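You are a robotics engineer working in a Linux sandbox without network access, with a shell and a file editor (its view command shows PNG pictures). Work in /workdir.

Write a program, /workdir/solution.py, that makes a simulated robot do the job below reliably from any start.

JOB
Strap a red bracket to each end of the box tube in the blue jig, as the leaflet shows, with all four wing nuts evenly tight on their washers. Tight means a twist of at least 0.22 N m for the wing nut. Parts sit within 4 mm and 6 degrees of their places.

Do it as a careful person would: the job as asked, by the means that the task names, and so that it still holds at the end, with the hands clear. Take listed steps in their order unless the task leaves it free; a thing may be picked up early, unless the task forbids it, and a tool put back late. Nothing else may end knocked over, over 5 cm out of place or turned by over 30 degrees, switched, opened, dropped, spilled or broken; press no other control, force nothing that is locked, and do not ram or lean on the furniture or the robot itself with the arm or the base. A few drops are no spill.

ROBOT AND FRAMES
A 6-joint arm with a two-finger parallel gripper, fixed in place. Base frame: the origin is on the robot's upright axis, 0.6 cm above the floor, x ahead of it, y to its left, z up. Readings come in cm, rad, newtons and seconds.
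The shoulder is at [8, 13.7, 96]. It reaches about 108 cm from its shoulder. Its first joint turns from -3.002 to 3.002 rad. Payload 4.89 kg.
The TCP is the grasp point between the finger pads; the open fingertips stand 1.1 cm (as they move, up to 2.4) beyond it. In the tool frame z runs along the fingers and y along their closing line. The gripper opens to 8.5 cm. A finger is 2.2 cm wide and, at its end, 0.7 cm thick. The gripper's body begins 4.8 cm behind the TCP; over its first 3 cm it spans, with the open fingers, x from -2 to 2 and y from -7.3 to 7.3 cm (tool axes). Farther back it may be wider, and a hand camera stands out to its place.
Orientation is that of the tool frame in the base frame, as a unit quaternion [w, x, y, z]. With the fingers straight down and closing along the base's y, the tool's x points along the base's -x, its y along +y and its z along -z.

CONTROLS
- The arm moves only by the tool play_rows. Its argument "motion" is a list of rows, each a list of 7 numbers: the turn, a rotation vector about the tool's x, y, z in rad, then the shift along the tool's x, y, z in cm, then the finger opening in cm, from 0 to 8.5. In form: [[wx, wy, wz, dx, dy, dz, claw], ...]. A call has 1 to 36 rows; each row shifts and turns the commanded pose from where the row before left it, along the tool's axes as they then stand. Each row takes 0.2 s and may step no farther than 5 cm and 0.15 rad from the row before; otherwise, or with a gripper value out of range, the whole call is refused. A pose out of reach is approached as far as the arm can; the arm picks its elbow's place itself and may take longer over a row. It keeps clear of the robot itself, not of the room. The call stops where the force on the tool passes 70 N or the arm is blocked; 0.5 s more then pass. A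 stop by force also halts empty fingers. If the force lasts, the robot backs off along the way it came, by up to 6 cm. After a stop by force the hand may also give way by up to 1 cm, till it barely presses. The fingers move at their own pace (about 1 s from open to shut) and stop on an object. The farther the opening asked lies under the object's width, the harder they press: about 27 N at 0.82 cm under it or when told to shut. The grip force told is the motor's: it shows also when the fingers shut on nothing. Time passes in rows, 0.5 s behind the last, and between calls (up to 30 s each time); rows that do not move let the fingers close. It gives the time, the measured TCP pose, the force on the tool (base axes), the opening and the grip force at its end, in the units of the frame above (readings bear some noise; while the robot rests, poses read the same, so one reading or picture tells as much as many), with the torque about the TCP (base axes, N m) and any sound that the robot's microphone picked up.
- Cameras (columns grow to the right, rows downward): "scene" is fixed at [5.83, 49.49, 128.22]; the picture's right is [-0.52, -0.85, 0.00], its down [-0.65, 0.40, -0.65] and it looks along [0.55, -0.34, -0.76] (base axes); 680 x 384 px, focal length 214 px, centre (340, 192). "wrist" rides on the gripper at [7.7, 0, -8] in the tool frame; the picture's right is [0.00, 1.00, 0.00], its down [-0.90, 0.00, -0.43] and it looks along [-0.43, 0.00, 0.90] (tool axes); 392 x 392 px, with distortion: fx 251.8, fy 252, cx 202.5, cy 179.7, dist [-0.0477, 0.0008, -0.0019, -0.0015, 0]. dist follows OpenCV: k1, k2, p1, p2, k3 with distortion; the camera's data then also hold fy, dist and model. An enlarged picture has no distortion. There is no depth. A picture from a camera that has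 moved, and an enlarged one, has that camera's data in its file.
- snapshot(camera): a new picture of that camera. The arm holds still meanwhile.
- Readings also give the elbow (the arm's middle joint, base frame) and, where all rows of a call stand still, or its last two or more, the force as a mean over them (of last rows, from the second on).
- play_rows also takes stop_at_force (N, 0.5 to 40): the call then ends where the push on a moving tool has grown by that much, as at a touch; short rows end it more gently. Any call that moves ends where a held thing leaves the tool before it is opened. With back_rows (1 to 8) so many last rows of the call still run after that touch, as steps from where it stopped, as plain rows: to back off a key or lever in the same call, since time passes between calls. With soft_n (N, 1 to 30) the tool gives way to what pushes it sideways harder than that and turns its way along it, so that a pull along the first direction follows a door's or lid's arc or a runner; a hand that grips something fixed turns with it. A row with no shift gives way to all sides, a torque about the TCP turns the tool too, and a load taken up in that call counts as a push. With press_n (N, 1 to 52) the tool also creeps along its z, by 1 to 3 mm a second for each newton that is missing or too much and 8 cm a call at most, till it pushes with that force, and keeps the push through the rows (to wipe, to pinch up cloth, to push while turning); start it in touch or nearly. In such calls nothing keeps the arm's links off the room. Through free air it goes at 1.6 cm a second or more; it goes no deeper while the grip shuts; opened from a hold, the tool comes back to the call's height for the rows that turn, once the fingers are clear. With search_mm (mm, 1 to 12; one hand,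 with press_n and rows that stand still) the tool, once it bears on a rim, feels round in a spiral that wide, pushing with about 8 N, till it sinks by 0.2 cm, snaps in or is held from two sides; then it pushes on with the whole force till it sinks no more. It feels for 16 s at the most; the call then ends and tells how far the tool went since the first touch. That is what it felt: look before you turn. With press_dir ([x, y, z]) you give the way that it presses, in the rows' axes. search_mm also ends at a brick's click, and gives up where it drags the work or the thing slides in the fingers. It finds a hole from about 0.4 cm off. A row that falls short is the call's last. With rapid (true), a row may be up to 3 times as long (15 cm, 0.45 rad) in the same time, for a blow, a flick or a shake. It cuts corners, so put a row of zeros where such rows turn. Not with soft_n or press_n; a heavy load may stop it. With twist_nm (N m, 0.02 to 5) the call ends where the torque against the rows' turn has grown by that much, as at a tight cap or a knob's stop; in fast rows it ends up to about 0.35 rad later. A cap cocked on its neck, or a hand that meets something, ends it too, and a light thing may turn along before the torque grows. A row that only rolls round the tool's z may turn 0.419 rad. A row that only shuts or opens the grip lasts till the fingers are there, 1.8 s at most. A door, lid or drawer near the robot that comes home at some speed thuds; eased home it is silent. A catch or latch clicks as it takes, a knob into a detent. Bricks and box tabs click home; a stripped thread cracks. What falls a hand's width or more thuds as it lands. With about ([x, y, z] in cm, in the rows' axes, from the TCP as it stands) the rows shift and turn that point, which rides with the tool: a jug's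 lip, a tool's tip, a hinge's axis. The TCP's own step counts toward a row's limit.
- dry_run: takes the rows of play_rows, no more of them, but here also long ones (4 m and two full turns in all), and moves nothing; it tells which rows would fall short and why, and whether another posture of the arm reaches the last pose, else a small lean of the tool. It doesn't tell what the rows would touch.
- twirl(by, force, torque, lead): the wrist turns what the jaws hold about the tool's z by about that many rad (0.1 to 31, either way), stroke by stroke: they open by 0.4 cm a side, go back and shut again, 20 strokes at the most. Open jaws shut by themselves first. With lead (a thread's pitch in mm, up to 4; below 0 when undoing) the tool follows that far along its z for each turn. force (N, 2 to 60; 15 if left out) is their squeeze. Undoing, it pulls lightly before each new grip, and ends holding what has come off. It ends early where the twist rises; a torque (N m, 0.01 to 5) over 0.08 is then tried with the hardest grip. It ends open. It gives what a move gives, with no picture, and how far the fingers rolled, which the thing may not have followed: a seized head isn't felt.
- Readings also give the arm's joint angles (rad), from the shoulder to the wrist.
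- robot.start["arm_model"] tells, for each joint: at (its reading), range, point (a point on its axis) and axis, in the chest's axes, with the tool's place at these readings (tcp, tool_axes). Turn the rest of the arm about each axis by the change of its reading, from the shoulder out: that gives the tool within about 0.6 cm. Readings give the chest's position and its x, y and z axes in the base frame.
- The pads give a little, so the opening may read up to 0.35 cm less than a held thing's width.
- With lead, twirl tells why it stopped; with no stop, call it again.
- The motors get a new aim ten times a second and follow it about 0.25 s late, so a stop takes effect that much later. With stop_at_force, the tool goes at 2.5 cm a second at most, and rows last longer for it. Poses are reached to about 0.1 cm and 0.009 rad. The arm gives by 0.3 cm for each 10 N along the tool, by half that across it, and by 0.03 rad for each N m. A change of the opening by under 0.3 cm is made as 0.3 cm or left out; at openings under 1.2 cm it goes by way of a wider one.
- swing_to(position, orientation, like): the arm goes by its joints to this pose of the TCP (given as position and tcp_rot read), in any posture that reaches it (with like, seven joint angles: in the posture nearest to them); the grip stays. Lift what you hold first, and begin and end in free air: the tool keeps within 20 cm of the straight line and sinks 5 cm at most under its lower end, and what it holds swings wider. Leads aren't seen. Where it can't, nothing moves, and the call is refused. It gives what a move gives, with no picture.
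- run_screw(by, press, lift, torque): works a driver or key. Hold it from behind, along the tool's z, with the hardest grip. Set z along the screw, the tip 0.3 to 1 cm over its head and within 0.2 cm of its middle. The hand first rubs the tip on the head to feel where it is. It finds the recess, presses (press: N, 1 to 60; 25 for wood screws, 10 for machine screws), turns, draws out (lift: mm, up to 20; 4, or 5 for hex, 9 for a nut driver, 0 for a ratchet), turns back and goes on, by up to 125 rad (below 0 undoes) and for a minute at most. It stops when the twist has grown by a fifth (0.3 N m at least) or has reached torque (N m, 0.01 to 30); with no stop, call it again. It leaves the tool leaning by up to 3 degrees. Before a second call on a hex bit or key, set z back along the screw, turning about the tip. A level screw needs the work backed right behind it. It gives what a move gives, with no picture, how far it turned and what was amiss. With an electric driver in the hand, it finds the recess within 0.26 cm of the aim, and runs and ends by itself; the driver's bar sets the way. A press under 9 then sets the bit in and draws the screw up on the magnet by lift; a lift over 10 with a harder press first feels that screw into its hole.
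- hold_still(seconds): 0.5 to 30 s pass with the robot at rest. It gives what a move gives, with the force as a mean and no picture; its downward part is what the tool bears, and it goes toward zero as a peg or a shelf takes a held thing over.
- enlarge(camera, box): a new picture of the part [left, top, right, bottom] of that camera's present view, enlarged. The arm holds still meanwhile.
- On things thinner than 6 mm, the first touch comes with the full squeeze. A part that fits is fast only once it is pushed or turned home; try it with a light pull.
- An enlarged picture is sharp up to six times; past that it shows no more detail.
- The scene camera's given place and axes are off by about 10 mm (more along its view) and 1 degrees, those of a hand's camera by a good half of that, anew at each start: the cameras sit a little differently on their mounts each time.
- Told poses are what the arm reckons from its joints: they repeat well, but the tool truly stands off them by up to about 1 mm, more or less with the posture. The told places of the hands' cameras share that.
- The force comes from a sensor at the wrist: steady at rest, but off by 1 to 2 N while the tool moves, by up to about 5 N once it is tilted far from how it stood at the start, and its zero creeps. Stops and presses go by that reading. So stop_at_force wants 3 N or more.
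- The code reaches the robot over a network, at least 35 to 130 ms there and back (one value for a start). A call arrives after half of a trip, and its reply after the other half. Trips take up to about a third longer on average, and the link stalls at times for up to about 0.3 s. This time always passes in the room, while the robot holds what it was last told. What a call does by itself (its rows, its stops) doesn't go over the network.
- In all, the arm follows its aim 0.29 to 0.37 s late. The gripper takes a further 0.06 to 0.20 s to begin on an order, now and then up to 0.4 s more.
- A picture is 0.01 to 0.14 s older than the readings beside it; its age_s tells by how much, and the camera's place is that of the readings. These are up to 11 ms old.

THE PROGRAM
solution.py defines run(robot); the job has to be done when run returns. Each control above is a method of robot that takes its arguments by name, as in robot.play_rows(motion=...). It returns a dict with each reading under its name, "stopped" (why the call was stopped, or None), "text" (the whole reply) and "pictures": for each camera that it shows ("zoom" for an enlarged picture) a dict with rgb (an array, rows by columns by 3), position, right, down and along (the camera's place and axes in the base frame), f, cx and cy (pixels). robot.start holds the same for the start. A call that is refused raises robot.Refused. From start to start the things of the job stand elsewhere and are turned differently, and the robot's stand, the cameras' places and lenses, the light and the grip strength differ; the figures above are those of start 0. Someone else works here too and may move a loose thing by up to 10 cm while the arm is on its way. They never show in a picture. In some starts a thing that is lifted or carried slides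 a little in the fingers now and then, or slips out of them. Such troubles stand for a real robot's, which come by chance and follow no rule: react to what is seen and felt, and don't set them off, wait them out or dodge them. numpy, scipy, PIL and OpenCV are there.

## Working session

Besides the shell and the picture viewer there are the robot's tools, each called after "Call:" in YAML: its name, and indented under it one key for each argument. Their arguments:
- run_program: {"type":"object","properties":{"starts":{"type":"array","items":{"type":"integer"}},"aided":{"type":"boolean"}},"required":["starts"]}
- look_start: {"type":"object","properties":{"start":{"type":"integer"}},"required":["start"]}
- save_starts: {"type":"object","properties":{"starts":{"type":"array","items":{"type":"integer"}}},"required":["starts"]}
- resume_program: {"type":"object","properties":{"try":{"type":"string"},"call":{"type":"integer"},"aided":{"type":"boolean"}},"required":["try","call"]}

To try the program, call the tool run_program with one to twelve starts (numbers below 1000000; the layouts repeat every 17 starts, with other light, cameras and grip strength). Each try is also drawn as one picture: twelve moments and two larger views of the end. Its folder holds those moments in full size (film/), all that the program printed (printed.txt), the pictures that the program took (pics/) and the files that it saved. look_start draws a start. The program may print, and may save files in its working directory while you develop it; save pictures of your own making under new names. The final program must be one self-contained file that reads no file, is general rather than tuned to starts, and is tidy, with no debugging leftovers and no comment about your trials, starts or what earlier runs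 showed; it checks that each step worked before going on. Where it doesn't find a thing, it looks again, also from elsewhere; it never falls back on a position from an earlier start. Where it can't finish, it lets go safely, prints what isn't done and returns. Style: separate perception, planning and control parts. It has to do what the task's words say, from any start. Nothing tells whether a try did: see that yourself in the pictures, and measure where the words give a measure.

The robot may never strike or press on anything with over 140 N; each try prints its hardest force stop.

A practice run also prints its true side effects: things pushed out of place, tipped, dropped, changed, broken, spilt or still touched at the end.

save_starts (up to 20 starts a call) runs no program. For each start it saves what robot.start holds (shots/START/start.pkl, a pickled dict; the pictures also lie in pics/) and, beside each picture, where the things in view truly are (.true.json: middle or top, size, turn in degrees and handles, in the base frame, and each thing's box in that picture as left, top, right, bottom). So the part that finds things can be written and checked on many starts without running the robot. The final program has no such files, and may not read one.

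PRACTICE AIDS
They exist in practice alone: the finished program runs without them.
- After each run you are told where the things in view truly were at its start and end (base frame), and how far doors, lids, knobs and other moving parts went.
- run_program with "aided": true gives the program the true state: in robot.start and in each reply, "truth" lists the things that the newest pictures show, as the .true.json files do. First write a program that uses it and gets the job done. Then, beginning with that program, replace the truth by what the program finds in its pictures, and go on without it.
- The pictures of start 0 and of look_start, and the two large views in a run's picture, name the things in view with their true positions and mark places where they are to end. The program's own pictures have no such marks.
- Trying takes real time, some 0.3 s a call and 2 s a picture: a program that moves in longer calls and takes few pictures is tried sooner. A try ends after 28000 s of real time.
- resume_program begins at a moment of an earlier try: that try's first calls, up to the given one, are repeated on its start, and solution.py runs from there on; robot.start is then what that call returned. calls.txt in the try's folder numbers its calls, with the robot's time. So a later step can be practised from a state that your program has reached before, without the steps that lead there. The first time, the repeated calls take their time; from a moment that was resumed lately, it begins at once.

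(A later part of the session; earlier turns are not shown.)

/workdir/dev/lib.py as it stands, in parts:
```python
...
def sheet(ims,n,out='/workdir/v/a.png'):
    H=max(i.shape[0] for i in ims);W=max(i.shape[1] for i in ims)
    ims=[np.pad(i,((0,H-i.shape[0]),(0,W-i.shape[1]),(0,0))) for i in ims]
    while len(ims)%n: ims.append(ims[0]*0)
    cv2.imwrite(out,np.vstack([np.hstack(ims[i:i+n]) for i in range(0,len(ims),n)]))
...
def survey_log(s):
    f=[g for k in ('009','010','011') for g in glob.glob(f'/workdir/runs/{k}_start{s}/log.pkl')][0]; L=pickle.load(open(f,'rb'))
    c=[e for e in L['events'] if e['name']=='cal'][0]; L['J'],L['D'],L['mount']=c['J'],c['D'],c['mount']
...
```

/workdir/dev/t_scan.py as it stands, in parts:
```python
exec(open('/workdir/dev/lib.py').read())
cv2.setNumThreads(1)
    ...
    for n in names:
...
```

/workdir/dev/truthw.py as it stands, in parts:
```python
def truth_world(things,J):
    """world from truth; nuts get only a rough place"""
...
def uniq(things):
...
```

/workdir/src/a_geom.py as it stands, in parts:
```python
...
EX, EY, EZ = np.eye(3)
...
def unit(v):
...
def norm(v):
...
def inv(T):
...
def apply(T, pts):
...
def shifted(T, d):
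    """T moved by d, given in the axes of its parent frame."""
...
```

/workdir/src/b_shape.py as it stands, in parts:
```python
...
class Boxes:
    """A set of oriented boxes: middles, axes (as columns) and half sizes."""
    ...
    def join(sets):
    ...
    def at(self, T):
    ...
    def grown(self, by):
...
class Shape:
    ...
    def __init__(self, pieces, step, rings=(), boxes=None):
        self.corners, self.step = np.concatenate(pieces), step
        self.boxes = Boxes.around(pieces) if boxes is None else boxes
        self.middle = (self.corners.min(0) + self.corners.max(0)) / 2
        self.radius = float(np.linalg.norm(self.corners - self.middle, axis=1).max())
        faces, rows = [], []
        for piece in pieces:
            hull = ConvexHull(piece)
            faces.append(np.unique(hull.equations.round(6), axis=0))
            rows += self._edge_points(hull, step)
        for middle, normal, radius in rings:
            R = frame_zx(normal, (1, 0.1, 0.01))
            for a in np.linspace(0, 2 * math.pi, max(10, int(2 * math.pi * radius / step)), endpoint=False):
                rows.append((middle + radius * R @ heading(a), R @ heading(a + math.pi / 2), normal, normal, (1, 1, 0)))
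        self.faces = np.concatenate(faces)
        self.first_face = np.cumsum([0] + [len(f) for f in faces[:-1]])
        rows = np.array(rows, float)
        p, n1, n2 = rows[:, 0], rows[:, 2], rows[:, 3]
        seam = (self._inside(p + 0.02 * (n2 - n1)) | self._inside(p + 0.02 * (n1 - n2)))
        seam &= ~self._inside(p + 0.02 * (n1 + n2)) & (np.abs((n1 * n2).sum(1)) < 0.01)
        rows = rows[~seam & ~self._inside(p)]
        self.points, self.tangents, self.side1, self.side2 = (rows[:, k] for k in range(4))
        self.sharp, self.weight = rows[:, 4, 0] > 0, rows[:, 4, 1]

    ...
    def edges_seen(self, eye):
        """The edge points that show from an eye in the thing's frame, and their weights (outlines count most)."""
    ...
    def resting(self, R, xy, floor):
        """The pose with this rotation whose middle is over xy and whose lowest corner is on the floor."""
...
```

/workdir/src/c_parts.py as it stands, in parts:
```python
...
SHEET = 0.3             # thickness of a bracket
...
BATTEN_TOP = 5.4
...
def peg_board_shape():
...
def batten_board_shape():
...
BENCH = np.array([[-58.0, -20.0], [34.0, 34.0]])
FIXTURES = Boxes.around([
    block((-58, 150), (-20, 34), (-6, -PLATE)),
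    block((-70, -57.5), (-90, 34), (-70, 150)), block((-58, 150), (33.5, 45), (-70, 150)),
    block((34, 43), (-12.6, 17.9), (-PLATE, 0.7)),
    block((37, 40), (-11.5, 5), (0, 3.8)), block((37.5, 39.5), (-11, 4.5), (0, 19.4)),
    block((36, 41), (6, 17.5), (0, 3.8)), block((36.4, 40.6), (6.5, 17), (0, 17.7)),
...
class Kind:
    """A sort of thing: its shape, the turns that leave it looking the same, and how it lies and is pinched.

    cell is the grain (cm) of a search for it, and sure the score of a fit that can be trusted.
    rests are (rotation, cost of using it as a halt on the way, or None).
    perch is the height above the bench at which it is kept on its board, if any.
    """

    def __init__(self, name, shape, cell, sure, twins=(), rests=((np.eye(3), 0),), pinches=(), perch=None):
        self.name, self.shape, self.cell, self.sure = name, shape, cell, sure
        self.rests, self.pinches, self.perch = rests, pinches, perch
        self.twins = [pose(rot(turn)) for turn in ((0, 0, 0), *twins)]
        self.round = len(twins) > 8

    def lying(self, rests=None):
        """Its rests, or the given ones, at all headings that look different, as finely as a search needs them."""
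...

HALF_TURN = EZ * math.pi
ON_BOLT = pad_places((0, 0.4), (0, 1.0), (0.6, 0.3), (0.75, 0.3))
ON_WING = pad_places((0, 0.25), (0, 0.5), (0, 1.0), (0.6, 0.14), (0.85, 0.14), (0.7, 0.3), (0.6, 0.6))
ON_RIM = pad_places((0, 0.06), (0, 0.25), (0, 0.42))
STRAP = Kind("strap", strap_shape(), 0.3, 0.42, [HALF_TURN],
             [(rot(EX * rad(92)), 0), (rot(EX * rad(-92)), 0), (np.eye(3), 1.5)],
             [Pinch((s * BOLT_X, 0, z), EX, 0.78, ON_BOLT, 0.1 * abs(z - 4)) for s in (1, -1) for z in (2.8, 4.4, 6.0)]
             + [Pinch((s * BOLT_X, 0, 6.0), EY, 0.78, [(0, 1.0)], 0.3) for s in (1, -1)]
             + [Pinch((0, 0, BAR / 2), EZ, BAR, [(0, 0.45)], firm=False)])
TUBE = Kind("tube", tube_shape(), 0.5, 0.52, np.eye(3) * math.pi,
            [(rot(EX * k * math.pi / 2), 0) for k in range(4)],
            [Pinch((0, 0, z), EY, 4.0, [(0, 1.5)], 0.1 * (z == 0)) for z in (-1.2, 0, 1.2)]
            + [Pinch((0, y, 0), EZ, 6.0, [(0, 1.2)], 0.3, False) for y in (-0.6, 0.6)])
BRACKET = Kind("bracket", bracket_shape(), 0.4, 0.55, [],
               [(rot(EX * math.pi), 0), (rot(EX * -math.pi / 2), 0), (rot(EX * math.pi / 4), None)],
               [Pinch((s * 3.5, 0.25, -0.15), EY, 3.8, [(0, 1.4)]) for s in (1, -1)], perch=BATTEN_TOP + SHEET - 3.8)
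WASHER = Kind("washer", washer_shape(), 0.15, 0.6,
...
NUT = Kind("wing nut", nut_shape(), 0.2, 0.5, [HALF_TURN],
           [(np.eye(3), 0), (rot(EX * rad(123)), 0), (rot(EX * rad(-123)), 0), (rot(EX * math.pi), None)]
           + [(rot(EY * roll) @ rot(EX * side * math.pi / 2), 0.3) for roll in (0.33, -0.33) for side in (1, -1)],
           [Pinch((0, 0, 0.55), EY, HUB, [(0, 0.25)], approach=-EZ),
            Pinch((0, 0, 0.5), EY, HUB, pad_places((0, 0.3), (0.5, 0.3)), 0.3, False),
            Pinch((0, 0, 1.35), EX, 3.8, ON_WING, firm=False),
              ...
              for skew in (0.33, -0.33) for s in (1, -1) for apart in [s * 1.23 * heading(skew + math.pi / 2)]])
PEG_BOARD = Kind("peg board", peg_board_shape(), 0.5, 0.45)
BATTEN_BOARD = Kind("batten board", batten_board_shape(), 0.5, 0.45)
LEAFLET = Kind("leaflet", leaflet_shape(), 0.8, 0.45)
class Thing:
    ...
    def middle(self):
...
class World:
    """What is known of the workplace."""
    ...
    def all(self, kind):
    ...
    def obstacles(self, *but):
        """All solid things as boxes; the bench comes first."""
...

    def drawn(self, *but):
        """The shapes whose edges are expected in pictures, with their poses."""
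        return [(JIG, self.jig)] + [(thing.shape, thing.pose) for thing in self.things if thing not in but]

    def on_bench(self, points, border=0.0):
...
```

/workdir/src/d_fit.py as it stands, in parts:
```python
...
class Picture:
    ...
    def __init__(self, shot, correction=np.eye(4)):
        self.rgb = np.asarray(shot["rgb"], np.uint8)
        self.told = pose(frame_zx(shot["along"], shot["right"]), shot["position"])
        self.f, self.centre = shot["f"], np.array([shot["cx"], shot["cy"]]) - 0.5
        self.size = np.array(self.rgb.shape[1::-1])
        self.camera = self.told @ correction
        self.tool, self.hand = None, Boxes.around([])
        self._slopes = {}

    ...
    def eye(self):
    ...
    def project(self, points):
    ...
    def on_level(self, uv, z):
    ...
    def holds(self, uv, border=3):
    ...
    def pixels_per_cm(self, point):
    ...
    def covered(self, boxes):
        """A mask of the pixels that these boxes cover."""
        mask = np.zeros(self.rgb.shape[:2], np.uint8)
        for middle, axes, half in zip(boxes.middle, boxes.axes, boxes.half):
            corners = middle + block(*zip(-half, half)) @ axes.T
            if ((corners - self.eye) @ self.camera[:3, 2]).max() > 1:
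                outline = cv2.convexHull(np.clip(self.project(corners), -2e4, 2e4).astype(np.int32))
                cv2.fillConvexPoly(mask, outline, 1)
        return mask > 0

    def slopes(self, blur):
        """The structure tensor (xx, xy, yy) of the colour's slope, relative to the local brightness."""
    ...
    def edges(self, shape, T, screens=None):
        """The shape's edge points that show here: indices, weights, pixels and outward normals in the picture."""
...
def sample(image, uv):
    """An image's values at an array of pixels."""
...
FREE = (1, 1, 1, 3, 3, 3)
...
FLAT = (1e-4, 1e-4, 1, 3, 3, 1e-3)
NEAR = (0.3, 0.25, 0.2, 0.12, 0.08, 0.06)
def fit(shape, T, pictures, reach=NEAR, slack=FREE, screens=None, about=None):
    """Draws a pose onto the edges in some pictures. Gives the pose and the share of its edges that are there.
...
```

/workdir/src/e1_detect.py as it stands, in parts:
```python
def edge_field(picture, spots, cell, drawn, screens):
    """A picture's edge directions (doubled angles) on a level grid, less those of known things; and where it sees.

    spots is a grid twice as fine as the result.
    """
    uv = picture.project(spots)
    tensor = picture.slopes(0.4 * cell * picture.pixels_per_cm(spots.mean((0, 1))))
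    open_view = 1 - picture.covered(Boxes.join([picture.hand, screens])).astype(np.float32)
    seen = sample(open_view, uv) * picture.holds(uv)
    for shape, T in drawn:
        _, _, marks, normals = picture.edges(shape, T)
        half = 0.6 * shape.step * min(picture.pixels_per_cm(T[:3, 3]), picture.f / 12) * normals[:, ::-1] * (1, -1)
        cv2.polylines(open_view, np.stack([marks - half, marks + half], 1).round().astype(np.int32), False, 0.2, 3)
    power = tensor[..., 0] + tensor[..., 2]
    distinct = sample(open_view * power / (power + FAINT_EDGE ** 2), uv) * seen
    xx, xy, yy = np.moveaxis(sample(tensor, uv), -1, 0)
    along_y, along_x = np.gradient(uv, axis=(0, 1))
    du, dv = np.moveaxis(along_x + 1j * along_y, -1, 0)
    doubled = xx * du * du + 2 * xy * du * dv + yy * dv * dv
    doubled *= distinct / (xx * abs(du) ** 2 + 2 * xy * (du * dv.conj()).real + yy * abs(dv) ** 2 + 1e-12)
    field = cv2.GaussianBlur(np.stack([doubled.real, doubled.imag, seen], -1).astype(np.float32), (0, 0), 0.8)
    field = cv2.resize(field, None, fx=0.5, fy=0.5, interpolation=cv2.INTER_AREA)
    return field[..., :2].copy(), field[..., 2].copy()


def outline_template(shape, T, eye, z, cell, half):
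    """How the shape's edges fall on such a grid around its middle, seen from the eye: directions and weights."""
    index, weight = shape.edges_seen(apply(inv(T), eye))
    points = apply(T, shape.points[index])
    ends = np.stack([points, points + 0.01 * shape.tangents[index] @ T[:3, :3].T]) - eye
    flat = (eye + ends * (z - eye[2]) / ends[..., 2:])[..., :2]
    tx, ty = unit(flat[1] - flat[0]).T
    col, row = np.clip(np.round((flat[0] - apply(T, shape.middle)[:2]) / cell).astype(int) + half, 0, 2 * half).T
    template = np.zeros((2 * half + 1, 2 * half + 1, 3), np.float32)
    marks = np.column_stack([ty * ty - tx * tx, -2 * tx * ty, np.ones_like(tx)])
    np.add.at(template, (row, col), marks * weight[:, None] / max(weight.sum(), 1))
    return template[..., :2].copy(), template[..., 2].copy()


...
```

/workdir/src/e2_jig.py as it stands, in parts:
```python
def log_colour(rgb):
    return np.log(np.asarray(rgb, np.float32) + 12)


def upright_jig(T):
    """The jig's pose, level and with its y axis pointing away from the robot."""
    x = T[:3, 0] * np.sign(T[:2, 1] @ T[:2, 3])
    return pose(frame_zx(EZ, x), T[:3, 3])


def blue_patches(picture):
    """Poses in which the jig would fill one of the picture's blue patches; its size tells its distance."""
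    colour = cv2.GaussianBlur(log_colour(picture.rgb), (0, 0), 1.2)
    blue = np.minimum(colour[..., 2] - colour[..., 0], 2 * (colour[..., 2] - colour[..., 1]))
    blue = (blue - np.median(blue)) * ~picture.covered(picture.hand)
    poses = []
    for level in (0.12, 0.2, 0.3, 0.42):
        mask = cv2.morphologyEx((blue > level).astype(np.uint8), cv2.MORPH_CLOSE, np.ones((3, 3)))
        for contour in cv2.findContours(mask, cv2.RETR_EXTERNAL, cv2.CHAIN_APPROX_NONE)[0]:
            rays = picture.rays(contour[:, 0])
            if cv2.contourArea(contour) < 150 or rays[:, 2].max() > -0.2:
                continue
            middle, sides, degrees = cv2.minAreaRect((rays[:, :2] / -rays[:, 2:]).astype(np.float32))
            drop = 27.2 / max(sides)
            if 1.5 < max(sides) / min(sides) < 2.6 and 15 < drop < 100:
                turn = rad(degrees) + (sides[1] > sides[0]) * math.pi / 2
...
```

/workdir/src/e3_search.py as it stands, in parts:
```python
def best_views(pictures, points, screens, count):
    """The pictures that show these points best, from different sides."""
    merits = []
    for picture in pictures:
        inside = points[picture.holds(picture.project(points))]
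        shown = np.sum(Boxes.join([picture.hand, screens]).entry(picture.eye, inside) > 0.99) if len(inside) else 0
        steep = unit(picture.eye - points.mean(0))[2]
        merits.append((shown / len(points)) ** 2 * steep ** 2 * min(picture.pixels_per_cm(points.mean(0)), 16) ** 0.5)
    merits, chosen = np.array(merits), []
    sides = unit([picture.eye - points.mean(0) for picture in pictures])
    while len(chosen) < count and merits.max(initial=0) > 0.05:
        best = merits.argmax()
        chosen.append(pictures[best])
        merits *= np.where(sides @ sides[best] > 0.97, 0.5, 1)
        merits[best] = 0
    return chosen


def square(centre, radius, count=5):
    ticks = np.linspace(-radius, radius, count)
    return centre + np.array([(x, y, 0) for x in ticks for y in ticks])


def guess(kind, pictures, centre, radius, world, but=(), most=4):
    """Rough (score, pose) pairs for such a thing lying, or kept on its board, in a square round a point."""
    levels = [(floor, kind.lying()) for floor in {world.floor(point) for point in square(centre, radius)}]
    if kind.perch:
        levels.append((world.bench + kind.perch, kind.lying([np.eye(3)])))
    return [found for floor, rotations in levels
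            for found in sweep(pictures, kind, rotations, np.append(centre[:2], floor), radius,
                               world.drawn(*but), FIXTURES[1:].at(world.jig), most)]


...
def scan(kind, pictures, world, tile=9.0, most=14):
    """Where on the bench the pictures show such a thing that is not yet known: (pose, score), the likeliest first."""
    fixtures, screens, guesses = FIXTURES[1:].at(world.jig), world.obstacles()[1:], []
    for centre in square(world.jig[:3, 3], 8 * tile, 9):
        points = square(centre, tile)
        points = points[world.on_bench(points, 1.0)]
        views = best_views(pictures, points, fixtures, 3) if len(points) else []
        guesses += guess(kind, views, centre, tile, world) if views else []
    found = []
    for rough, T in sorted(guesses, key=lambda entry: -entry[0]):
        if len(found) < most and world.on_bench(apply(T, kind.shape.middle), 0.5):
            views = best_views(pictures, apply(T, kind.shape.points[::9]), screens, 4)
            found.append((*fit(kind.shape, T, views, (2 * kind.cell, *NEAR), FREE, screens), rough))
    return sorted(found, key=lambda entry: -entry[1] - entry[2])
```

```bash
cd /workdir && python - <<'E'
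p='src/c_parts.py'; s=open(p).read()
s=s.replace("pinches=(), perch=None):","pinches=(), perch=None, tint=None):")
s=s.replace("self.rests, self.pinches, self.perch = rests, pinches, perch","self.rests, self.pinches, self.perch, self.tint = rests, pinches, perch, tint")
s=s.replace('''on its board, if any.
''','''on its board, if any.
    tint is its colour against the bench's, as mean and spread of brightness, redness and yellowness.
''')
s=s.replace("[(0, 0.45)], firm=False)])","[(0, 0.45)], firm=False)],\n             tint=((-0.55, 0.1, -0.04), (0.35, 0.1, 0.15)))")
s=s.replace("for y in (-0.6, 0.6)])","for y in (-0.6, 0.6)],\n            tint=((-0.8, 0.11, -0.13), (0.4, 0.1, 0.12)))")
s=s.replace(" perch=BATTEN_TOP + SHEET - 3.8)","\n               perch=BATTEN_TOP + SHEET - 3.8, tint=((-0.3, 0.7, 0.05), (1.0, 0.2, 0.4)))")
s=s.replace("peg_board_shape(), 0.5, 0.45)","peg_board_shape(), 0.5, 0.45, tint=WOOD)").replace("batten_board_shape(), 0.5, 0.45)","batten_board_shape(), 0.5, 0.45, tint=WOOD)")
s=s.replace("HALF_TURN = EZ * math.pi\n","HALF_TURN = EZ * math.pi\nWOOD = ((0.0, 0.28, 0.17), (1.5, 0.13, 0.17))\n")
s=s.replace('''    def drawn(self''','''    def screens(self, *but):
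        """The solid things that nothing lies on."""
        return Boxes.join([FIXTURES[1:].at(self.jig)] + [
            thing.boxes for thing in self.things if thing not in but and thing.kind not in (PEG_BOARD, BATTEN_BOARD)])

    def drawn(self''')
open(p,'w').write(s)

p='src/e1_detect.py'; s=open(p).read()
s='''def log_colour(rgb):
    return np.log(np.asarray(rgb, np.float32) + 12)


def square(centre, radius, count=5):
    ticks = np.linspace(-radius, radius, count)
    return centre + np.array([(x, y, 0) for x in ticks for y in ticks])


def tint_match(picture, kind, world):
    """How well each pixel has the colour of a kind of thing, from 0 to 1; the green bench is the standard."""
    if kind not in picture.tints:
        tints = log_colour(picture.rgb) @ np.array([[1 / 3, 1, 0], [1 / 3, -1, 1], [1 / 3, 0, -1]], np.float32)
        tints = cv2.GaussianBlur(tints, (0, 0), 1.0)
        pixels = np.stack(np.meshgrid(*map(np.arange, picture.size)), -1)[::6, ::6]
        bare = world.on_bench(picture.on_level(pixels, world.bench))
        bare &= ~picture.covered(Boxes.join([picture.hand, world.obstacles()[1:]]))[::6, ::6]
        bench = tints[::6, ::6][bare | (bare.sum() < 30)]
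        bench = np.median(bench[bench[:, 1] <= np.percentile(bench[:, 1], 70)], axis=0)
        mean, spread = np.array(kind.tint, np.float32)
        picture.tints[kind] = (255 * np.exp(-(((tints - bench - mean) / spread) ** 2).sum(2) / 2)).astype(np.uint8)
    return picture.tints[kind].astype(np.float32) / 255


'''+s
s=s.replace('''def edge_field(picture, spots, cell, drawn, screens):
    """A picture's edge directions (doubled angles) on a level grid, less those of known things; and where it sees.
''','''def level_field(picture, spots, kind, world, but):
    """On a level grid, a picture's edge directions (doubled angles) and the kind's colour; and where it sees.

    The edges of known things are damped.''')
s=s.replace('''damped.
    spots''','''damped. spots''')
s=s.replace("0.4 * cell * picture","0.4 * kind.cell * picture").replace("[picture.hand, screens]","[picture.hand, world.screens(*but)]").replace("for shape, T in drawn:","for shape, T in world.drawn(*but):")
s=s.replace('''    field = cv2.GaussianBlur(np.stack([doubled.real, doubled.imag, seen], -1)''','''    tint = seen * (sample(tint_match(picture, kind, world), uv) - 0.4 if kind.tint else 0)
    field = cv2.GaussianBlur(np.stack([doubled.real, doubled.imag, tint, seen], -1)''')
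s=s.replace("return field[..., :2].copy(), field[..., 2].copy()","return field[..., :3].copy(), field[..., 3].copy()")
a=s.index("def outline_template"); 
s=s[:a]+'''def level_template(kind, T, eye, z, half):
    """How a thing's edges and silhouette fall on such a grid around its middle, seen from the eye; and their weights."""
    shape, size = kind.shape, 2 * half + 1

    def cells(points):
        rays = apply(T, points) - eye
        return ((eye + rays * (z - eye[2]) / rays[..., 2:]) - apply(T, shape.middle))[..., :2] / kind.cell + half

    index, weight = shape.edges_seen(apply(inv(T), eye))
    spots = cells(shape.points[index])
    tx, ty = unit(cells(shape.points[index] + 0.01 * shape.tangents[index]) - spots).T
    col, row = np.clip(spots.round().astype(int), 0, size - 1).T
    template = np.zeros((size, size, 4), np.float32)
    marks = np.column_stack([ty * ty - tx * tx, -2 * tx * ty, np.zeros_like(tx), np.ones_like(tx)])
    np.add.at(template, (row, col), marks * weight[:, None] / max(weight.sum(), 1))
    if kind.tint:
        body = np.zeros((size, size), np.float32)
        for piece in shape.pieces:
            cv2.fillConvexPoly(body, cv2.convexHull((16 * cells(piece)).astype(np.int32)), 1.0, shift=4)
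        ring = cv2.dilate(body, np.ones((5, 5))) - body
        template[..., 2] = body / max(body.sum(), 1) - ring / max(ring.sum(), 1)
    return template[..., :3].copy(), template[..., 3].copy()


def sweep(pictures, kind, rotations, centre, radius, world, but=(), most=4):
    """Tries a kind of thing in these rotations all over a level square; gives the best (score, pose) pairs."""
    shape, cell, floor = kind.shape, kind.cell, centre[2]
    poses = [shape.resting(R, centre, floor) for R in rotations]
    z = float(np.median([apply(T, shape.middle)[2] for T in poses]))
    half, wide = int(1.3 * shape.radius / cell), math.ceil(radius / cell)
    ticks = (np.arange(4 * (half + wide) + 2) - 0.5) * cell / 2 - (half + wide) * cell
    X, Y = np.meshgrid(centre[0] + ticks, centre[1] + ticks)
    match, seen = np.zeros((2, len(poses), 2 * wide + 1, 2 * wide + 1), np.float32)
    fields = [level_field(picture, np.stack([X, Y, np.full_like(X, z)], -1), kind, world, but) for picture in pictures]
    signs = [field[..., 2] > 0.2 if kind.tint else np.hypot(field[..., 0], field[..., 1]) > 0.3 for field, _ in fields]
    if max((sign[half // 2:-half // 2, half // 2:-half // 2].sum() for sign in signs), default=0) < half:
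        return []
    for picture, (field, view) in zip(pictures, fields):
        for k, T in enumerate(poses):
            template, weights = level_template(kind, T, picture.eye, z, half)
            match[k] += cv2.matchTemplate(field, template, cv2.TM_CCORR)
            seen[k] += cv2.matchTemplate(view, weights, cv2.TM_CCORR)
    scores, found = match / (np.maximum(seen, 0.7) + 0.2), []
    for _ in range(most):
        k, row, col = np.unravel_index(scores.argmax(), scores.shape)
        found.append((float(scores[k, row, col]), shifted(poses[k], np.array([col - wide, row - wide, 0]) * cell)))
        alike = np.einsum("aij,bij->ab", rotations, (poses[k] @ kind.twins)[:, :3, :3]).max(1) > 2.85
        scores[alike | (wide > 20), max(0, row - 4):row + 5, max(0, col - 4):col + 5] = -1
    return found


'''
open(p,'w').write(s)
p='src/e2_jig.py'; s=open(p).read(); s=s[s.index('def upright_jig'):]; open(p,'w').write(s)
p='src/b_shape.py'; s=open(p).read(); s=s.replace("self.corners, self.step = np.concatenate(pieces), step","self.pieces, self.corners, self.step = pieces, np.concatenate(pieces), step"); open(p,'w').write(s)
p='src/d_fit.py'; s=open(p).read(); s=s.replace("self._slopes = {}","self._slopes, self.tints = {}, {}"); open(p,'w').write(s)
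p='src/e3_search.py'; s=open(p).read()
a=s.index('def square'); b=s.index('def guess'); s=s[:a]+s[b:]
s=s.replace('''radius,
                               world.drawn(*but), FIXTURES[1:].at(world.jig), most)]''','''radius, world, but, most)]''')
s=s.replace("FIXTURES[1:].at(world.jig), world.obstacles()","world.screens(), world.obstacles()")
open(p,'w').write(s)
E
export OMP_NUM_THREADS=1; (python dev/t_scan.py "tube,bracket,batten board,peg board,strap,washer,wing nut" 11 & python dev/t_scan.py "tube,bracket,batten board,peg board,strap,washer,wing nut" 0; wait)
```

```text
11 tube 3s 0.06/0.26
0 tube 6s *0.70/0.82 0.48/0.83(3.4) 0.43/0.48 0.50/0.39
11 bracket 10s *0.71/1.09 *0.79/1.02 0.33/0.68(3.4) 0.27/0.71(3.0)
11 batten board 6s *0.67/0.94(0.3) 0.50/1.05 0.55/1.00
0 bracket 14s *0.78/0.97 *0.80/0.91 0.18/0.46 0.09/0.43
11 peg board 9s *0.80/1.31 0.39/0.74 0.52/0.56
0 batten board 9s *0.66/1.15(0.3) 0.47/1.22 0.48/0.86 0.30/0.89
0 peg board 12s *0.79/1.44(0.4) 0.44/1.11(3.8) 0.35/0.77
11 strap 19s *0.55/0.64(0.4) *0.51/0.61(0.3) 0.31/0.64 0.29/0.57(3.9) 0.19/0.43
11 washer 3s *0.79/0.82 *0.70/0.80 *0.71/0.71 *0.71/0.67 0.00/0.77(2.2) 0.29/0.47(1.2) 0.29/0.41(1.3)
0 strap 15s 0.16/0.67 0.35/0.41 0.21/0.41 0.21/0.41 0.22/0.40
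0 washer 3s *0.88/0.77 *0.88/0.75 0.63/0.76(1.4) *0.86/0.45 *0.85/0.36 0.60/0.46(1.2) 0.00/0.75(1.4)
11 wing nut 23s *0.53/0.34 *0.47/0.30 0.34/0.28 0.34/0.26 0.28/0.28 0.25/0.28 0.20/0.28
0 wing nut 23s *0.55/0.44 0.39/0.26 0.15/0.38 0.26/0.26 0.16/0.35 0.19/0.29 0.09/0.29
```

```bash
cd /workdir && python - <<'E'
p='src/d_fit.py'; s=open(p).read()
a=s.index("            if ((corners - self.eye)"); b=s.index("        return mask > 0")
s=s[:a]+'''            depth = (corners - self.eye) @ self.camera[:3, 2] - 1.5
            cuts = [corners[i] + (corners[j] - corners[i]) * depth[i] / (depth[i] - depth[j])
                    for i in np.nonzero(depth > 0)[0] for j in np.nonzero(depth <= 0)[0]]
            if depth.max() > 0:
                uv = self.project(np.array([*corners[depth > 0], *cuts]))
                cv2.fillConvexPoly(mask, cv2.convexHull(uv.round().astype(np.int32)), 1)
'''+s[b:]
open(p,'w').write(s)
E
export OMP_NUM_THREADS=1; (python dev/t_scan.py "tube,bracket,batten board,peg board,strap,washer,wing nut" 11 2 4 6 8 > /tmp/a.txt & python dev/t_scan.py "tube,bracket,batten board,peg board,strap,washer,wing nut" 0 1 3 5 7 > /tmp/b.txt; wait); cat /tmp/a.txt /tmp/b.txt | sort -k2,2 -s
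```

```text
11 batten board 6s *0.67/0.94(0.3) 0.50/1.05 0.55/0.99
2 batten board 9s *0.78/1.15 0.54/1.20 0.39/0.86 0.44/0.69(3.3)
4 batten board 9s *0.72/0.99 0.51/1.11 0.36/0.84(3.6)
6 batten board 7s *0.77/0.98 0.60/1.09 0.50/1.06
8 batten board 8s 0.52/1.23 0.45/1.16 *0.59/0.94(0.3) 0.31/0.93
0 batten board 9s *0.66/1.15(0.3) 0.47/1.33 0.42/0.90 0.30/0.89
1 batten board 9s 0.55/1.15 *0.67/0.97 0.43/0.91 0.39/0.88
3 batten board 9s *0.70/0.99 0.51/1.18 0.48/1.02 0.33/0.86(3.3)
5 batten board 8s *0.74/1.11(0.3) 0.54/0.96 0.42/0.78
7 batten board 9s *0.76/1.17 0.46/1.19 0.41/0.93
11 bracket 11s *0.79/1.03 *0.71/1.09 0.38/0.68(3.1)
2 bracket 16s *0.87/1.34 *0.83/1.19 0.46/1.17(3.0) 0.37/0.88
4 bracket 16s *0.86/1.23 *0.81/1.03 0.34/0.95 0.30/0.69(3.7) 0.33/0.64
6 bracket 12s *0.85/1.09 0.54/0.91(0.7) 0.53/0.68(3.2) 0.35/0.59(3.4) 0.28/0.57
8 bracket 12s *0.73/0.95 *0.79/0.67(0.3) 0.31/0.61 0.18/0.59
0 bracket 16s *0.78/0.98 *0.80/0.91 0.69/0.60
1 bracket 14s *0.79/1.05 0.85/0.51 0.44/0.82 0.51/0.54 0.45/0.51
3 bracket 14s *0.88/1.11 *0.82/1.11 0.49/0.88(3.3) 0.29/0.74 0.22/0.69
5 bracket 15s *0.84/0.91 *0.87/0.86 0.39/0.68 0.34/0.60(3.0)
7 bracket 18s *0.89/1.17 *0.82/1.01 0.45/0.92 0.39/0.53(3.7) 0.35/0.50
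11 peg board 9s *0.80/1.31 0.39/0.74 0.52/0.55
2 peg board 13s *0.89/1.37 0.59/1.06(3.5) 0.19/0.78
4 peg board 14s *0.78/1.21 0.48/0.88(3.7) 0.52/0.65 0.45/0.65
6 peg board 10s *0.91/1.41 0.59/0.98(3.5) 0.52/0.79 0.53/0.63
8 peg board 12s *0.77/1.52(0.4) 0.47/1.16(3.4) 0.53/1.08 0.38/0.66
0 peg board 13s *0.75/1.51 0.44/1.13(3.8) 0.35/0.77
1 peg board 13s *0.83/1.38 0.44/1.12
3 peg board 12s *0.86/1.20 0.53/0.98 0.49/0.73(3.7)
5 peg board 12s *0.80/1.24 0.53/0.82(3.7) 0.26/0.98
7 peg board 13s *0.80/1.40 0.48/0.95 0.38/0.65
11 strap 21s *0.55/0.63(0.4) *0.51/0.60(0.3) 0.31/0.64 0.29/0.59(3.9) 0.19/0.43
2 strap 25s *0.58/0.76 *0.64/0.50 0.47/0.50 0.33/0.52 0.23/0.59
4 strap 14s 0.24/0.50 0.27/0.40 0.22/0.32 0.20/0.32 0.19/0.34
6 strap 24s *0.62/0.64 *0.62/0.56 0.32/0.63 0.29/0.52 0.21/0.52
8 strap 21s 0.29/0.46 0.22/0.45 0.20/0.46 0.26/0.37 0.20/0.35
0 strap 18s 0.16/0.65 0.31/0.39 0.21/0.41 0.22/0.39 0.21/0.40
1 strap 27s *0.56/0.60 *0.53/0.54 0.29/0.58 0.29/0.50 0.17/0.55
3 strap 16s *0.66/0.72 0.30/0.43
5 strap 20s *0.54/0.60 *0.53/0.60 0.18/0.51 0.22/0.46
7 strap 18s *0.66/0.64 *0.65/0.63 0.32/0.66 0.32/0.57 0.25/0.63
11 tube 4s 
2 tube 4s 0.61/1.07(1.5) 0.57/0.94(3.3) 0.35/0.72 0.37/0.21
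4 tube 3s *0.77/0.83 0.16/0.63(3.1)
6 tube 9s *0.59/0.51 0.22/0.47(3.4) 0.24/0.40 0.24/0.36
8 tube 4s *0.75/0.72 0.29/0.65(3.3) 0.37/0.40 0.30/0.36
0 tube 8s *0.70/0.79 0.48/0.67(3.4) 0.40/0.61 0.43/0.48
1 tube 10s *0.83/1.01 0.57/0.86 0.55/0.57 0.36/0.66
3 tube 8s *0.80/0.89 0.48/0.69 0.48/0.38 0.41/0.38
5 tube 7s *0.85/0.73 0.24/0.43 0.23/0.37 0.13/0.39
7 tube 9s *0.76/0.71 0.49/0.73 0.49/0.51 0.38/0.52
11 washer 4s *0.79/0.82 *0.70/0.80 *0.71/0.71 *0.71/0.67 0.00/0.77(2.2) 0.29/0.47(1.2) 0.29/0.41(1.3)
2 washer 4s *0.88/0.74 *0.85/0.75 *0.84/0.69 *0.83/0.65 0.58/0.58(1.2) 0.35/0.64(1.3) 0.00/0.67(1.6)
4 washer 4s *0.88/0.73 *0.87/0.65 0.00/0.62(1.5) 0.00/0.60(1.5) 0.29/0.28
6 washer 4s *0.89/0.83 *0.90/0.80 *0.88/0.80 *0.90/0.77 0.00/0.57(1.4) 0.00/0.56(1.4) 0.00/0.50(1.4)
8 washer 4s *0.79/0.73(0.4) *0.68/0.75(0.4) *0.72/0.71(0.3) *0.56/0.76(0.3) 0.00/0.59(1.6) 0.00/0.59(1.5) 0.00/0.57(1.6)
0 washer 4s *0.88/0.81 *0.89/0.79 *0.86/0.51 0.63/0.64(1.4) 0.60/0.51(1.2) 0.00/0.61(1.4) 0.00/0.42(1.4)
1 washer 4s *0.86/0.77 *0.85/0.75 *0.83/0.75 *0.83/0.73 0.00/0.71(2.2) 0.00/0.69(1.4) 0.00/0.62(1.4)
3 washer 4s *0.84/0.71 *0.82/0.41 0.60/0.29(1.2) 0.43/0.29 0.00/0.69(2.6) 0.00/0.69(2.8) 0.32/0.31
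5 washer 4s *0.87/0.75 *0.89/0.73 *0.86/0.66 *0.85/0.46 0.00/0.74(1.4) 0.29/0.43(1.3) 0.00/0.41(2.3)
7 washer 4s *0.91/0.76 *0.89/0.74 *0.89/0.71 *0.86/0.70 0.00/0.75(2.2) 0.00/0.74(2.3) 0.00/0.58(1.4)
11 wing nut 26s *0.53/0.34 *0.47/0.30 0.41/0.31 0.34/0.28 0.28/0.28 0.25/0.28 0.23/0.30(0.8)
2 wing nut 29s *0.61/0.45 *0.59/0.45 *0.61/0.39 0.43/0.32 0.19/0.37 0.20/0.29
4 wing nut 24s *0.54/0.35 0.32/0.32 0.32/0.27 0.27/0.23 0.12/0.27 0.07/0.24
6 wing nut 24s *0.60/0.36 *0.45/0.27 0.35/0.33 0.29/0.27 0.21/0.33 0.21/0.32 0.26/0.26(3.6)
8 wing nut 26s *0.44/0.35 *0.42/0.27(0.3) 0.31/0.33 0.30/0.30 0.29/0.30 0.22/0.31 0.24/0.26
0 wing nut 27s *0.55/0.44 0.39/0.26 0.26/0.27 0.19/0.29 0.15/0.25 0.09/0.29 0.11/0.25(3.5)
1 wing nut 29s *0.53/0.41 *0.51/0.35 0.40/0.31 0.30/0.30 0.26/0.35 0.25/0.35 0.22/0.36
3 wing nut 23s *0.61/0.39 *0.58/0.34 *0.52/0.36 0.38/0.32 0.34/0.32 0.32/0.27
5 wing nut 25s *0.63/0.41 *0.63/0.37 *0.53/0.32 0.50/0.28 0.22/0.36 0.26/0.29(0.7) 0.27/0.28
7 wing nut 24s *0.58/0.34 0.41/0.30 0.34/0.32(3.8) 0.29/0.25 0.26/0.25 0.21/0.29 0.00/0.25
```

```bash
cd /workdir && cat > /tmp/t.py <<'E'
exec(open('/workdir/dev/lib.py').read())
ims=[]
for s,K in ((11,TUBE),(0,STRAP)):
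    L=survey_log(s); J=L['J']; TW=truth_world(uniq(L['things']),J); P=L['P'][:35]
    th=TW.all(K)[0]; C=square(J[:3,3],72,9); c=C[np.abs(C-th.middle)[:,:2].max(1).argmin()]; pts=square(c,9); pts=pts[TW.on_bench(pts,1)]
    W=World(J); W.things=[t for t in TW.things if t.kind is LEAFLET]
    V=best_views(P,pts,W.screens(),3); print(th.middle-c,[P.index(v) for v in V])
    t=np.linspace(-24,24,400); X,Y=np.meshgrid(c[0]+t,c[1]+t)
    for v in V[:2]:
        f,view=level_field(v,np.stack([X,Y,np.full_like(X,th.middle[2])],-1),K,W,())
        g=lambda a:cv2.cvtColor(cv2.resize((np.clip(a,0,1)*255).astype(np.uint8),(200,200)),8)
        ims+=[cv2.resize(v.rgb,(200,200)),g(view),g(f[...,2]+.4),g(np.hypot(f[...,0],f[...,1]))]
sheet(ims,8)
E
python /tmp/t.py
```

```text
[1.199 5.702 2.2  ] [13, 16, 10]
[ 7.385 -3.491 -0.289] [15, 26, 13]
```

View /workdir/v/a.png

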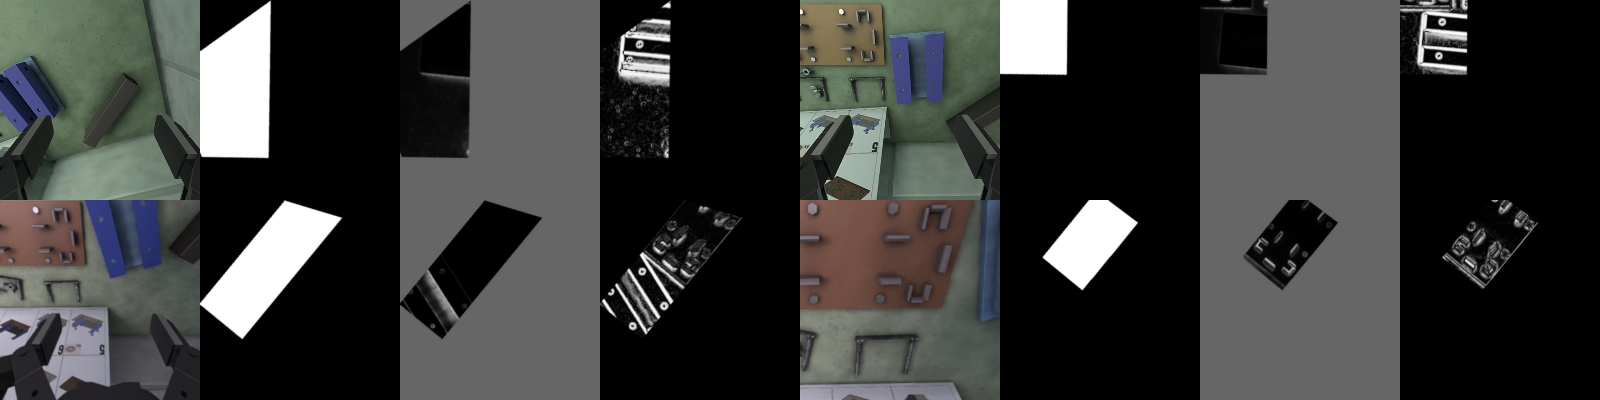

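```bash
cd /workdir && sed -i 's/(-70, 150))/(-PLATE, 150))/g' src/c_parts.py && export OMP_NUM_THREADS=1; (python dev/t_scan.py "tube,bracket,strap,washer,wing nut" 11 2 4 6 8 10 > /tmp/a.txt & python dev/t_scan.py "tube,bracket,strap,washer,wing nut" 0 1 3 5 7 9 > /tmp/b.txt; wait); cat /tmp/a.txt /tmp/b.txt | sort -k2,2 -s | cut -c1-100
```

```text
11 bracket 11s *0.79/1.34 *0.71/1.28 0.45/0.81(3.3) 0.37/0.80
2 bracket 15s *0.87/1.36 *0.84/1.31 0.46/1.14(3.0) 0.37/0.91
4 bracket 17s *0.81/1.31 *0.86/1.25 0.51/0.76 0.32/0.70(3.4) 0.35/0.66
6 bracket 11s *0.85/1.20 *0.87/1.10 0.48/1.09 0.51/0.90(3.2) 0.39/0.83
8 bracket 12s *0.73/1.37 *0.79/1.16(0.3) 0.53/0.95(3.7) 0.53/0.80(2.9) 0.44/0.80
10 bracket 18s *0.83/1.34 *0.78/1.33 0.51/0.75 0.39/0.81(3.6) 0.33/0.85(3.1)
0 bracket 18s *0.81/1.36 *0.78/1.38 0.67/0.85 0.46/0.85
1 bracket 21s *0.78/1.16 *0.79/1.13 0.65/0.75 0.62/0.59 0.55/0.64
3 bracket 18s *0.88/1.31 *0.82/1.35 0.49/0.92(3.3) 0.30/0.75(3.2) 0.24/0.66
5 bracket 14s *0.84/1.12 *0.87/1.06 0.41/0.74(3.1) 0.35/0.76 0.29/0.66(3.3)
7 bracket 18s *0.89/1.27 *0.82/1.20 0.49/1.03 0.58/0.86 0.05/0.88
9 bracket 16s *0.84/1.46 *0.70/1.38(0.3) 0.57/1.22(3.4) 0.48/1.16 0.64/0.80
11 strap 23s *0.55/0.81(0.4) *0.51/0.78(0.3) 0.38/0.59 0.30/0.65 0.34/0.57(3.3)
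2 strap 26s *0.64/0.86 *0.58/0.86 0.59/0.47 0.38/0.50 0.33/0.46
4 strap 24s *0.55/0.74(0.4) *0.49/0.74(0.3) 0.29/0.42 0.28/0.40 0.22/0.39
6 strap 23s *0.62/0.84 *0.62/0.73 0.27/0.52
8 strap 24s *0.49/0.80 *0.46/0.79 0.35/0.53(3.8) 0.25/0.44 0.24/0.45
10 strap 22s *0.59/0.85 *0.57/0.78 0.33/0.58(3.2) 0.31/0.49 0.26/0.50
0 strap 21s *0.53/0.91 *0.53/0.83
1 strap 26s *0.54/0.81(0.3) *0.53/0.78 0.66/0.50 0.33/0.58(3.1) 0.30/0.50(3.8)
3 strap 22s *0.66/0.78 *0.62/0.78 0.33/0.36 0.33/0.36 0.30/0.37(3.8)
5 strap 23s *0.54/0.77 *0.53/0.78 0.43/0.44 0.28/0.47 0.29/0.41(3.9)
7 strap 23s *0.66/0.94 *0.65/0.86 0.22/0.70 0.34/0.49(3.7) 0.32/0.47
9 strap 21s *0.54/0.82(0.5) *0.49/0.78 0.35/0.53 0.23/0.49 0.21/0.48
11 tube 8s *0.76/0.83 0.39/0.75(3.1) 0.35/0.69 0.40/0.50
2 tube 6s *0.86/0.99 0.51/1.02(3.8) 0.59/0.89 0.35/0.95
4 tube 6s *0.77/1.02 0.50/0.76(3.3) 0.22/0.57 0.31/0.42
6 tube 11s *0.79/0.95 0.53/0.67(3.2) 0.65/0.46 0.50/0.54
8 tube 6s *0.75/0.84 0.56/0.65(3.3) 0.38/0.58 0.41/0.55
10 tube 7s *0.70/1.01 0.49/0.71 0.48/0.68(3.6) 0.52/0.50
0 tube 8s *0.70/0.93 0.48/0.69 0.51/0.50 0.43/0.52
1 tube 9s *0.83/1.07 0.55/0.55 0.41/0.50 0.20/0.21
3 tube 11s *0.82/1.06 0.66/0.98(3.5) 0.48/0.51 0.41/0.53
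5 tube 7s *0.85/1.15 0.61/0.83(3.9) 0.60/0.69 0.55/0.58
7 tube 9s *0.76/1.02 0.53/0.78(3.1) 0.46/0.50 0.38/0.57
9 tube 7s *0.65/1.16 0.50/0.90(3.5) 0.43/0.83(3.5) 0.53/0.39
11 washer 4s *0.79/0.81 *0.70/0.81 *0.71/0.72 *0.71/0.71 0.00/0.57(2.2) 0.00/0.56(2.2) 0.00/0.44(1.4
2 washer 4s *0.88/0.77 *0.85/0.78 *0.85/0.75 *0.83/0.75 0.61/0.64(1.2) 0.58/0.64(1.2) 0.60/0.49(1.3)
4 washer 4s *0.88/0.80 *0.87/0.79 *0.84/0.76 *0.83/0.74 0.64/0.64(1.2) 0.49/0.53(1.5) 0.45/0.54(1.4)
6 washer 4s *0.89/0.83 *0.90/0.81 *0.88/0.83 *0.87/0.80 0.00/0.53(1.4) 0.00/0.51(1.5) 0.00/0.50(1.4)
8 washer 3s *0.79/0.74(0.4) *0.73/0.75(0.3) *0.68/0.75(0.4) *0.56/0.76(0.3) 0.00/0.60(1.7) 0.00/0.60
10 washer 4s *0.84/0.79 *0.85/0.77 *0.85/0.75 *0.82/0.74 0.00/0.46(1.6) 0.00/0.41(1.5) 0.00/0.38(1.5
0 washer 4s *0.88/0.81 *0.88/0.80 *0.86/0.79 *0.84/0.79 0.63/0.65(1.2) 0.61/0.65(1.1) 0.00/0.64(1.5)
1 washer 4s *0.85/0.80 *0.84/0.78 *0.82/0.80 *0.83/0.77 0.00/0.58(1.6) 0.00/0.56(1.6)
3 washer 4s *0.85/0.79 *0.82/0.80 *0.85/0.77 *0.85/0.75 0.64/0.78(1.3) 0.74/0.61(1.3) 0.60/0.49(1.2)
5 washer 4s *0.86/0.78 *0.87/0.77 *0.85/0.77 *0.86/0.75 0.30/0.49(1.4) 0.31/0.48(1.2) 0.29/0.46(1.3)
7 washer 3s *0.91/0.82 *0.89/0.80 *0.89/0.79 *0.86/0.75 0.00/0.59(1.5) 0.00/0.57(1.4) 0.00/0.47(1.5)
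9 washer 3s *0.89/0.79 *0.89/0.79 *0.87/0.79 *0.86/0.79 0.63/0.65(1.3) 0.00/0.65(1.5) 0.00/0.59(1.5)
11 wing nut 27s 0.53/0.45 0.45/0.45 *0.53/0.34 0.42/0.36 0.22/0.43 0.23/0.32 0.22/0.32
2 wing nut 32s *0.61/0.45 *0.59/0.45 *0.61/0.39 *0.50/0.33 0.43/0.38 0.19/0.37
4 wing nut 33s *0.54/0.35 0.42/0.34 0.34/0.31 0.31/0.31 0.21/0.27
6 wing nut 29s *0.60/0.35 *0.56/0.37 *0.57/0.35 *0.45/0.29 0.29/0.32 0.29/0.32 0.31/0.30
8 wing nut 27s *0.44/0.35 *0.48/0.27(0.4) *0.42/0.27(0.3) 0.35/0.34 0.31/0.36 *0.38/0.26(0.3) 0.26/0
10 wing nut 26s *0.53/0.34 0.40/0.31 0.33/0.30 0.30/0.30 0.27/0.29 0.20/0.33 0.21/0.30
0 wing nut 32s *0.55/0.44 0.40/0.48 *0.45/0.31 *0.44/0.31 0.33/0.40 0.29/0.31(2.2) 0.23/0.28(2.8)
1 wing nut 31s *0.53/0.41 0.57/0.34 *0.51/0.35 0.26/0.34 0.26/0.35 0.25/0.35 0.22/0.36
3 wing nut 29s 0.87/0.32 *0.61/0.39 0.56/0.41 0.55/0.39 *0.58/0.34 *0.52/0.36 0.50/0.33
5 wing nut 30s *0.63/0.44 *0.63/0.37 *0.56/0.41 0.53/0.33 *0.53/0.32 0.38/0.33 0.27/0.34
7 wing nut 26s *0.58/0.34 0.46/0.37 0.41/0.36 *0.48/0.27 0.32/0.30 0.29/0.29 0.00/0.26
9 wing nut 26s *0.63/0.45 *0.59/0.44 0.68/0.32 *0.55/0.37 0.35/0.30 0.29/0.32 0.30/0.30
```

```bash
cd /workdir
cat > /tmp/t.py <<'E'
exec(open('/workdir/dev/lib.py').read())
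def clutter(pictures,world,cell=0.25):
    X,Y=np.meshgrid(*(np.arange(a,b,cell) for a,b in BENCH.T))
    spots=apply(world.jig,np.stack([X,Y,np.full_like(X,0.5)],-1))
    total,views=np.zeros((2,*X.shape))
    raised=world.obstacles()[1:]; raised=raised[(raised.half[:,2]>0.65)|(raised.half[:,:2].min(1)<4)]
    for p in pictures:
        scale=p.pixels_per_cm(p.on_level(p.size/2,world.bench))
        bare=1-p.covered(Boxes.join([p.hand.grown(.1),raised.grown(.15)])).astype(np.float32)
        for shape,T in world.drawn():
            _,_,marks,normals=p.edges(shape,T); half=0.7*shape.step*scale*normals[:,::-1]*(1,-1)
            cv2.polylines(bare,np.stack([marks-half,marks+half],1).round().astype(np.int32),False,0,int(3+.35*scale))
        t=p.slopes(.06*scale); power=t[...,0]+t[...,2]
        uv=p.project(spots); w=p.holds(uv)*unit(p.eye-spots)[...,2]**4*min(scale,14)
        inside=world.on_bench(p.on_level(uv,world.bench),.7)
        total+=w*inside*sample(bare*power**2/(power**2+.07**4),uv); views+=w*(0.4+.6*sample(bare,uv))
    return cv2.GaussianBlur(total,(0,0),.8/cell)/(cv2.GaussianBlur(views,(0,0),.8/cell)+1),spots
ims=[]
for s in range(17):
    L=survey_log(s); J=L['J']; TW=truth_world(uniq(L['things']),J); P=L['P'][:35]
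    W=World(J); W.things=[t for t in TW.things if t.kind is not NUT]
    for t in W.things:
        V=best_views(P,apply(t.pose,t.shape.points[::9]),W.obstacles(t)[1:],4); t.pose,_=fit(t.shape,t.pose,V,(.8,.5,*NEAR),FLAT if t.kind in (LEAFLET,PEG_BOARD,BATTEN_BOARD) else FREE,W.obstacles(t)[1:])
    t0=time.time(); M,spots=clutter(P,W); pk=(M==cv2.dilate(M,np.ones((13,13))))&(M>.02); o=np.argsort(-M[pk])
    print(s,round(time.time()-t0),' '.join(('*' if min(norm((x-t.middle)[:2]) for t in TW.all(NUT))<1.6 else '')+f'{m:.2f}' for m,x in list(zip(M[pk][o],spots[pk][o]))[:9]))
    im=cv2.cvtColor((np.clip(M*3,0,1)*255).astype(np.uint8),8)
    for t in TW.all(NUT): cv2.circle(im,tuple(((apply(inv(J),t.middle)[:2]-BENCH[0])/.25).astype(int)),11,(0,0,255))
    ims.append(im)
sheet(ims[:16],4)
E
python /tmp/t.py
```

```text
0 1 *0.55 *0.54 *0.53 *0.44 0.21 0.21 0.20 0.20 0.20
1 1 *0.56 *0.55 *0.54 *0.53 0.22 0.17 0.17 0.16 0.16
2 1 *0.60 *0.56 *0.54 *0.54 0.20 0.18 0.18 0.17 0.16
3 1 *0.61 *0.60 *0.56 *0.54 0.21 0.21 0.21 0.21 0.19
4 1 *0.61 *0.52 *0.50 *0.47 0.20 0.19 0.19 0.18 0.18
5 1 *0.58 *0.55 *0.50 *0.43 0.18 0.15 0.15 0.14 0.14
6 1 *0.62 *0.50 *0.46 *0.45 0.22 0.20 0.18 0.18 0.15
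7 1 *0.62 *0.62 *0.59 *0.50 0.22 0.22 0.21 0.21 0.21
8 1 *0.52 *0.52 *0.52 *0.50 0.16 0.16 0.15 0.15 0.15
9 1 *0.57 *0.57 *0.53 *0.52 0.16 0.16 0.15 0.15 0.14
10 1 *0.59 *0.59 *0.59 *0.45 0.21 0.20 0.19 0.19 0.18
11 1 *0.53 *0.53 *0.49 *0.47 0.16 0.16 0.15 0.14 0.13
12 1 *0.63 *0.58 *0.54 *0.52 0.22 0.18 0.17 0.17 0.17
13 1 *0.56 *0.56 *0.55 *0.50 0.21 0.18 0.17 0.17 0.17
14 1 *0.54 *0.45 *0.42 *0.19 *0.18 0.18 0.17 0.17 0.16
15 1 *0.55 *0.52 *0.49 *0.42 0.18 0.18 0.16 0.16 0.15
16 1 *0.55 *0.54 *0.42 *0.38 0.19 0.18 0.17 0.17 0.16
```

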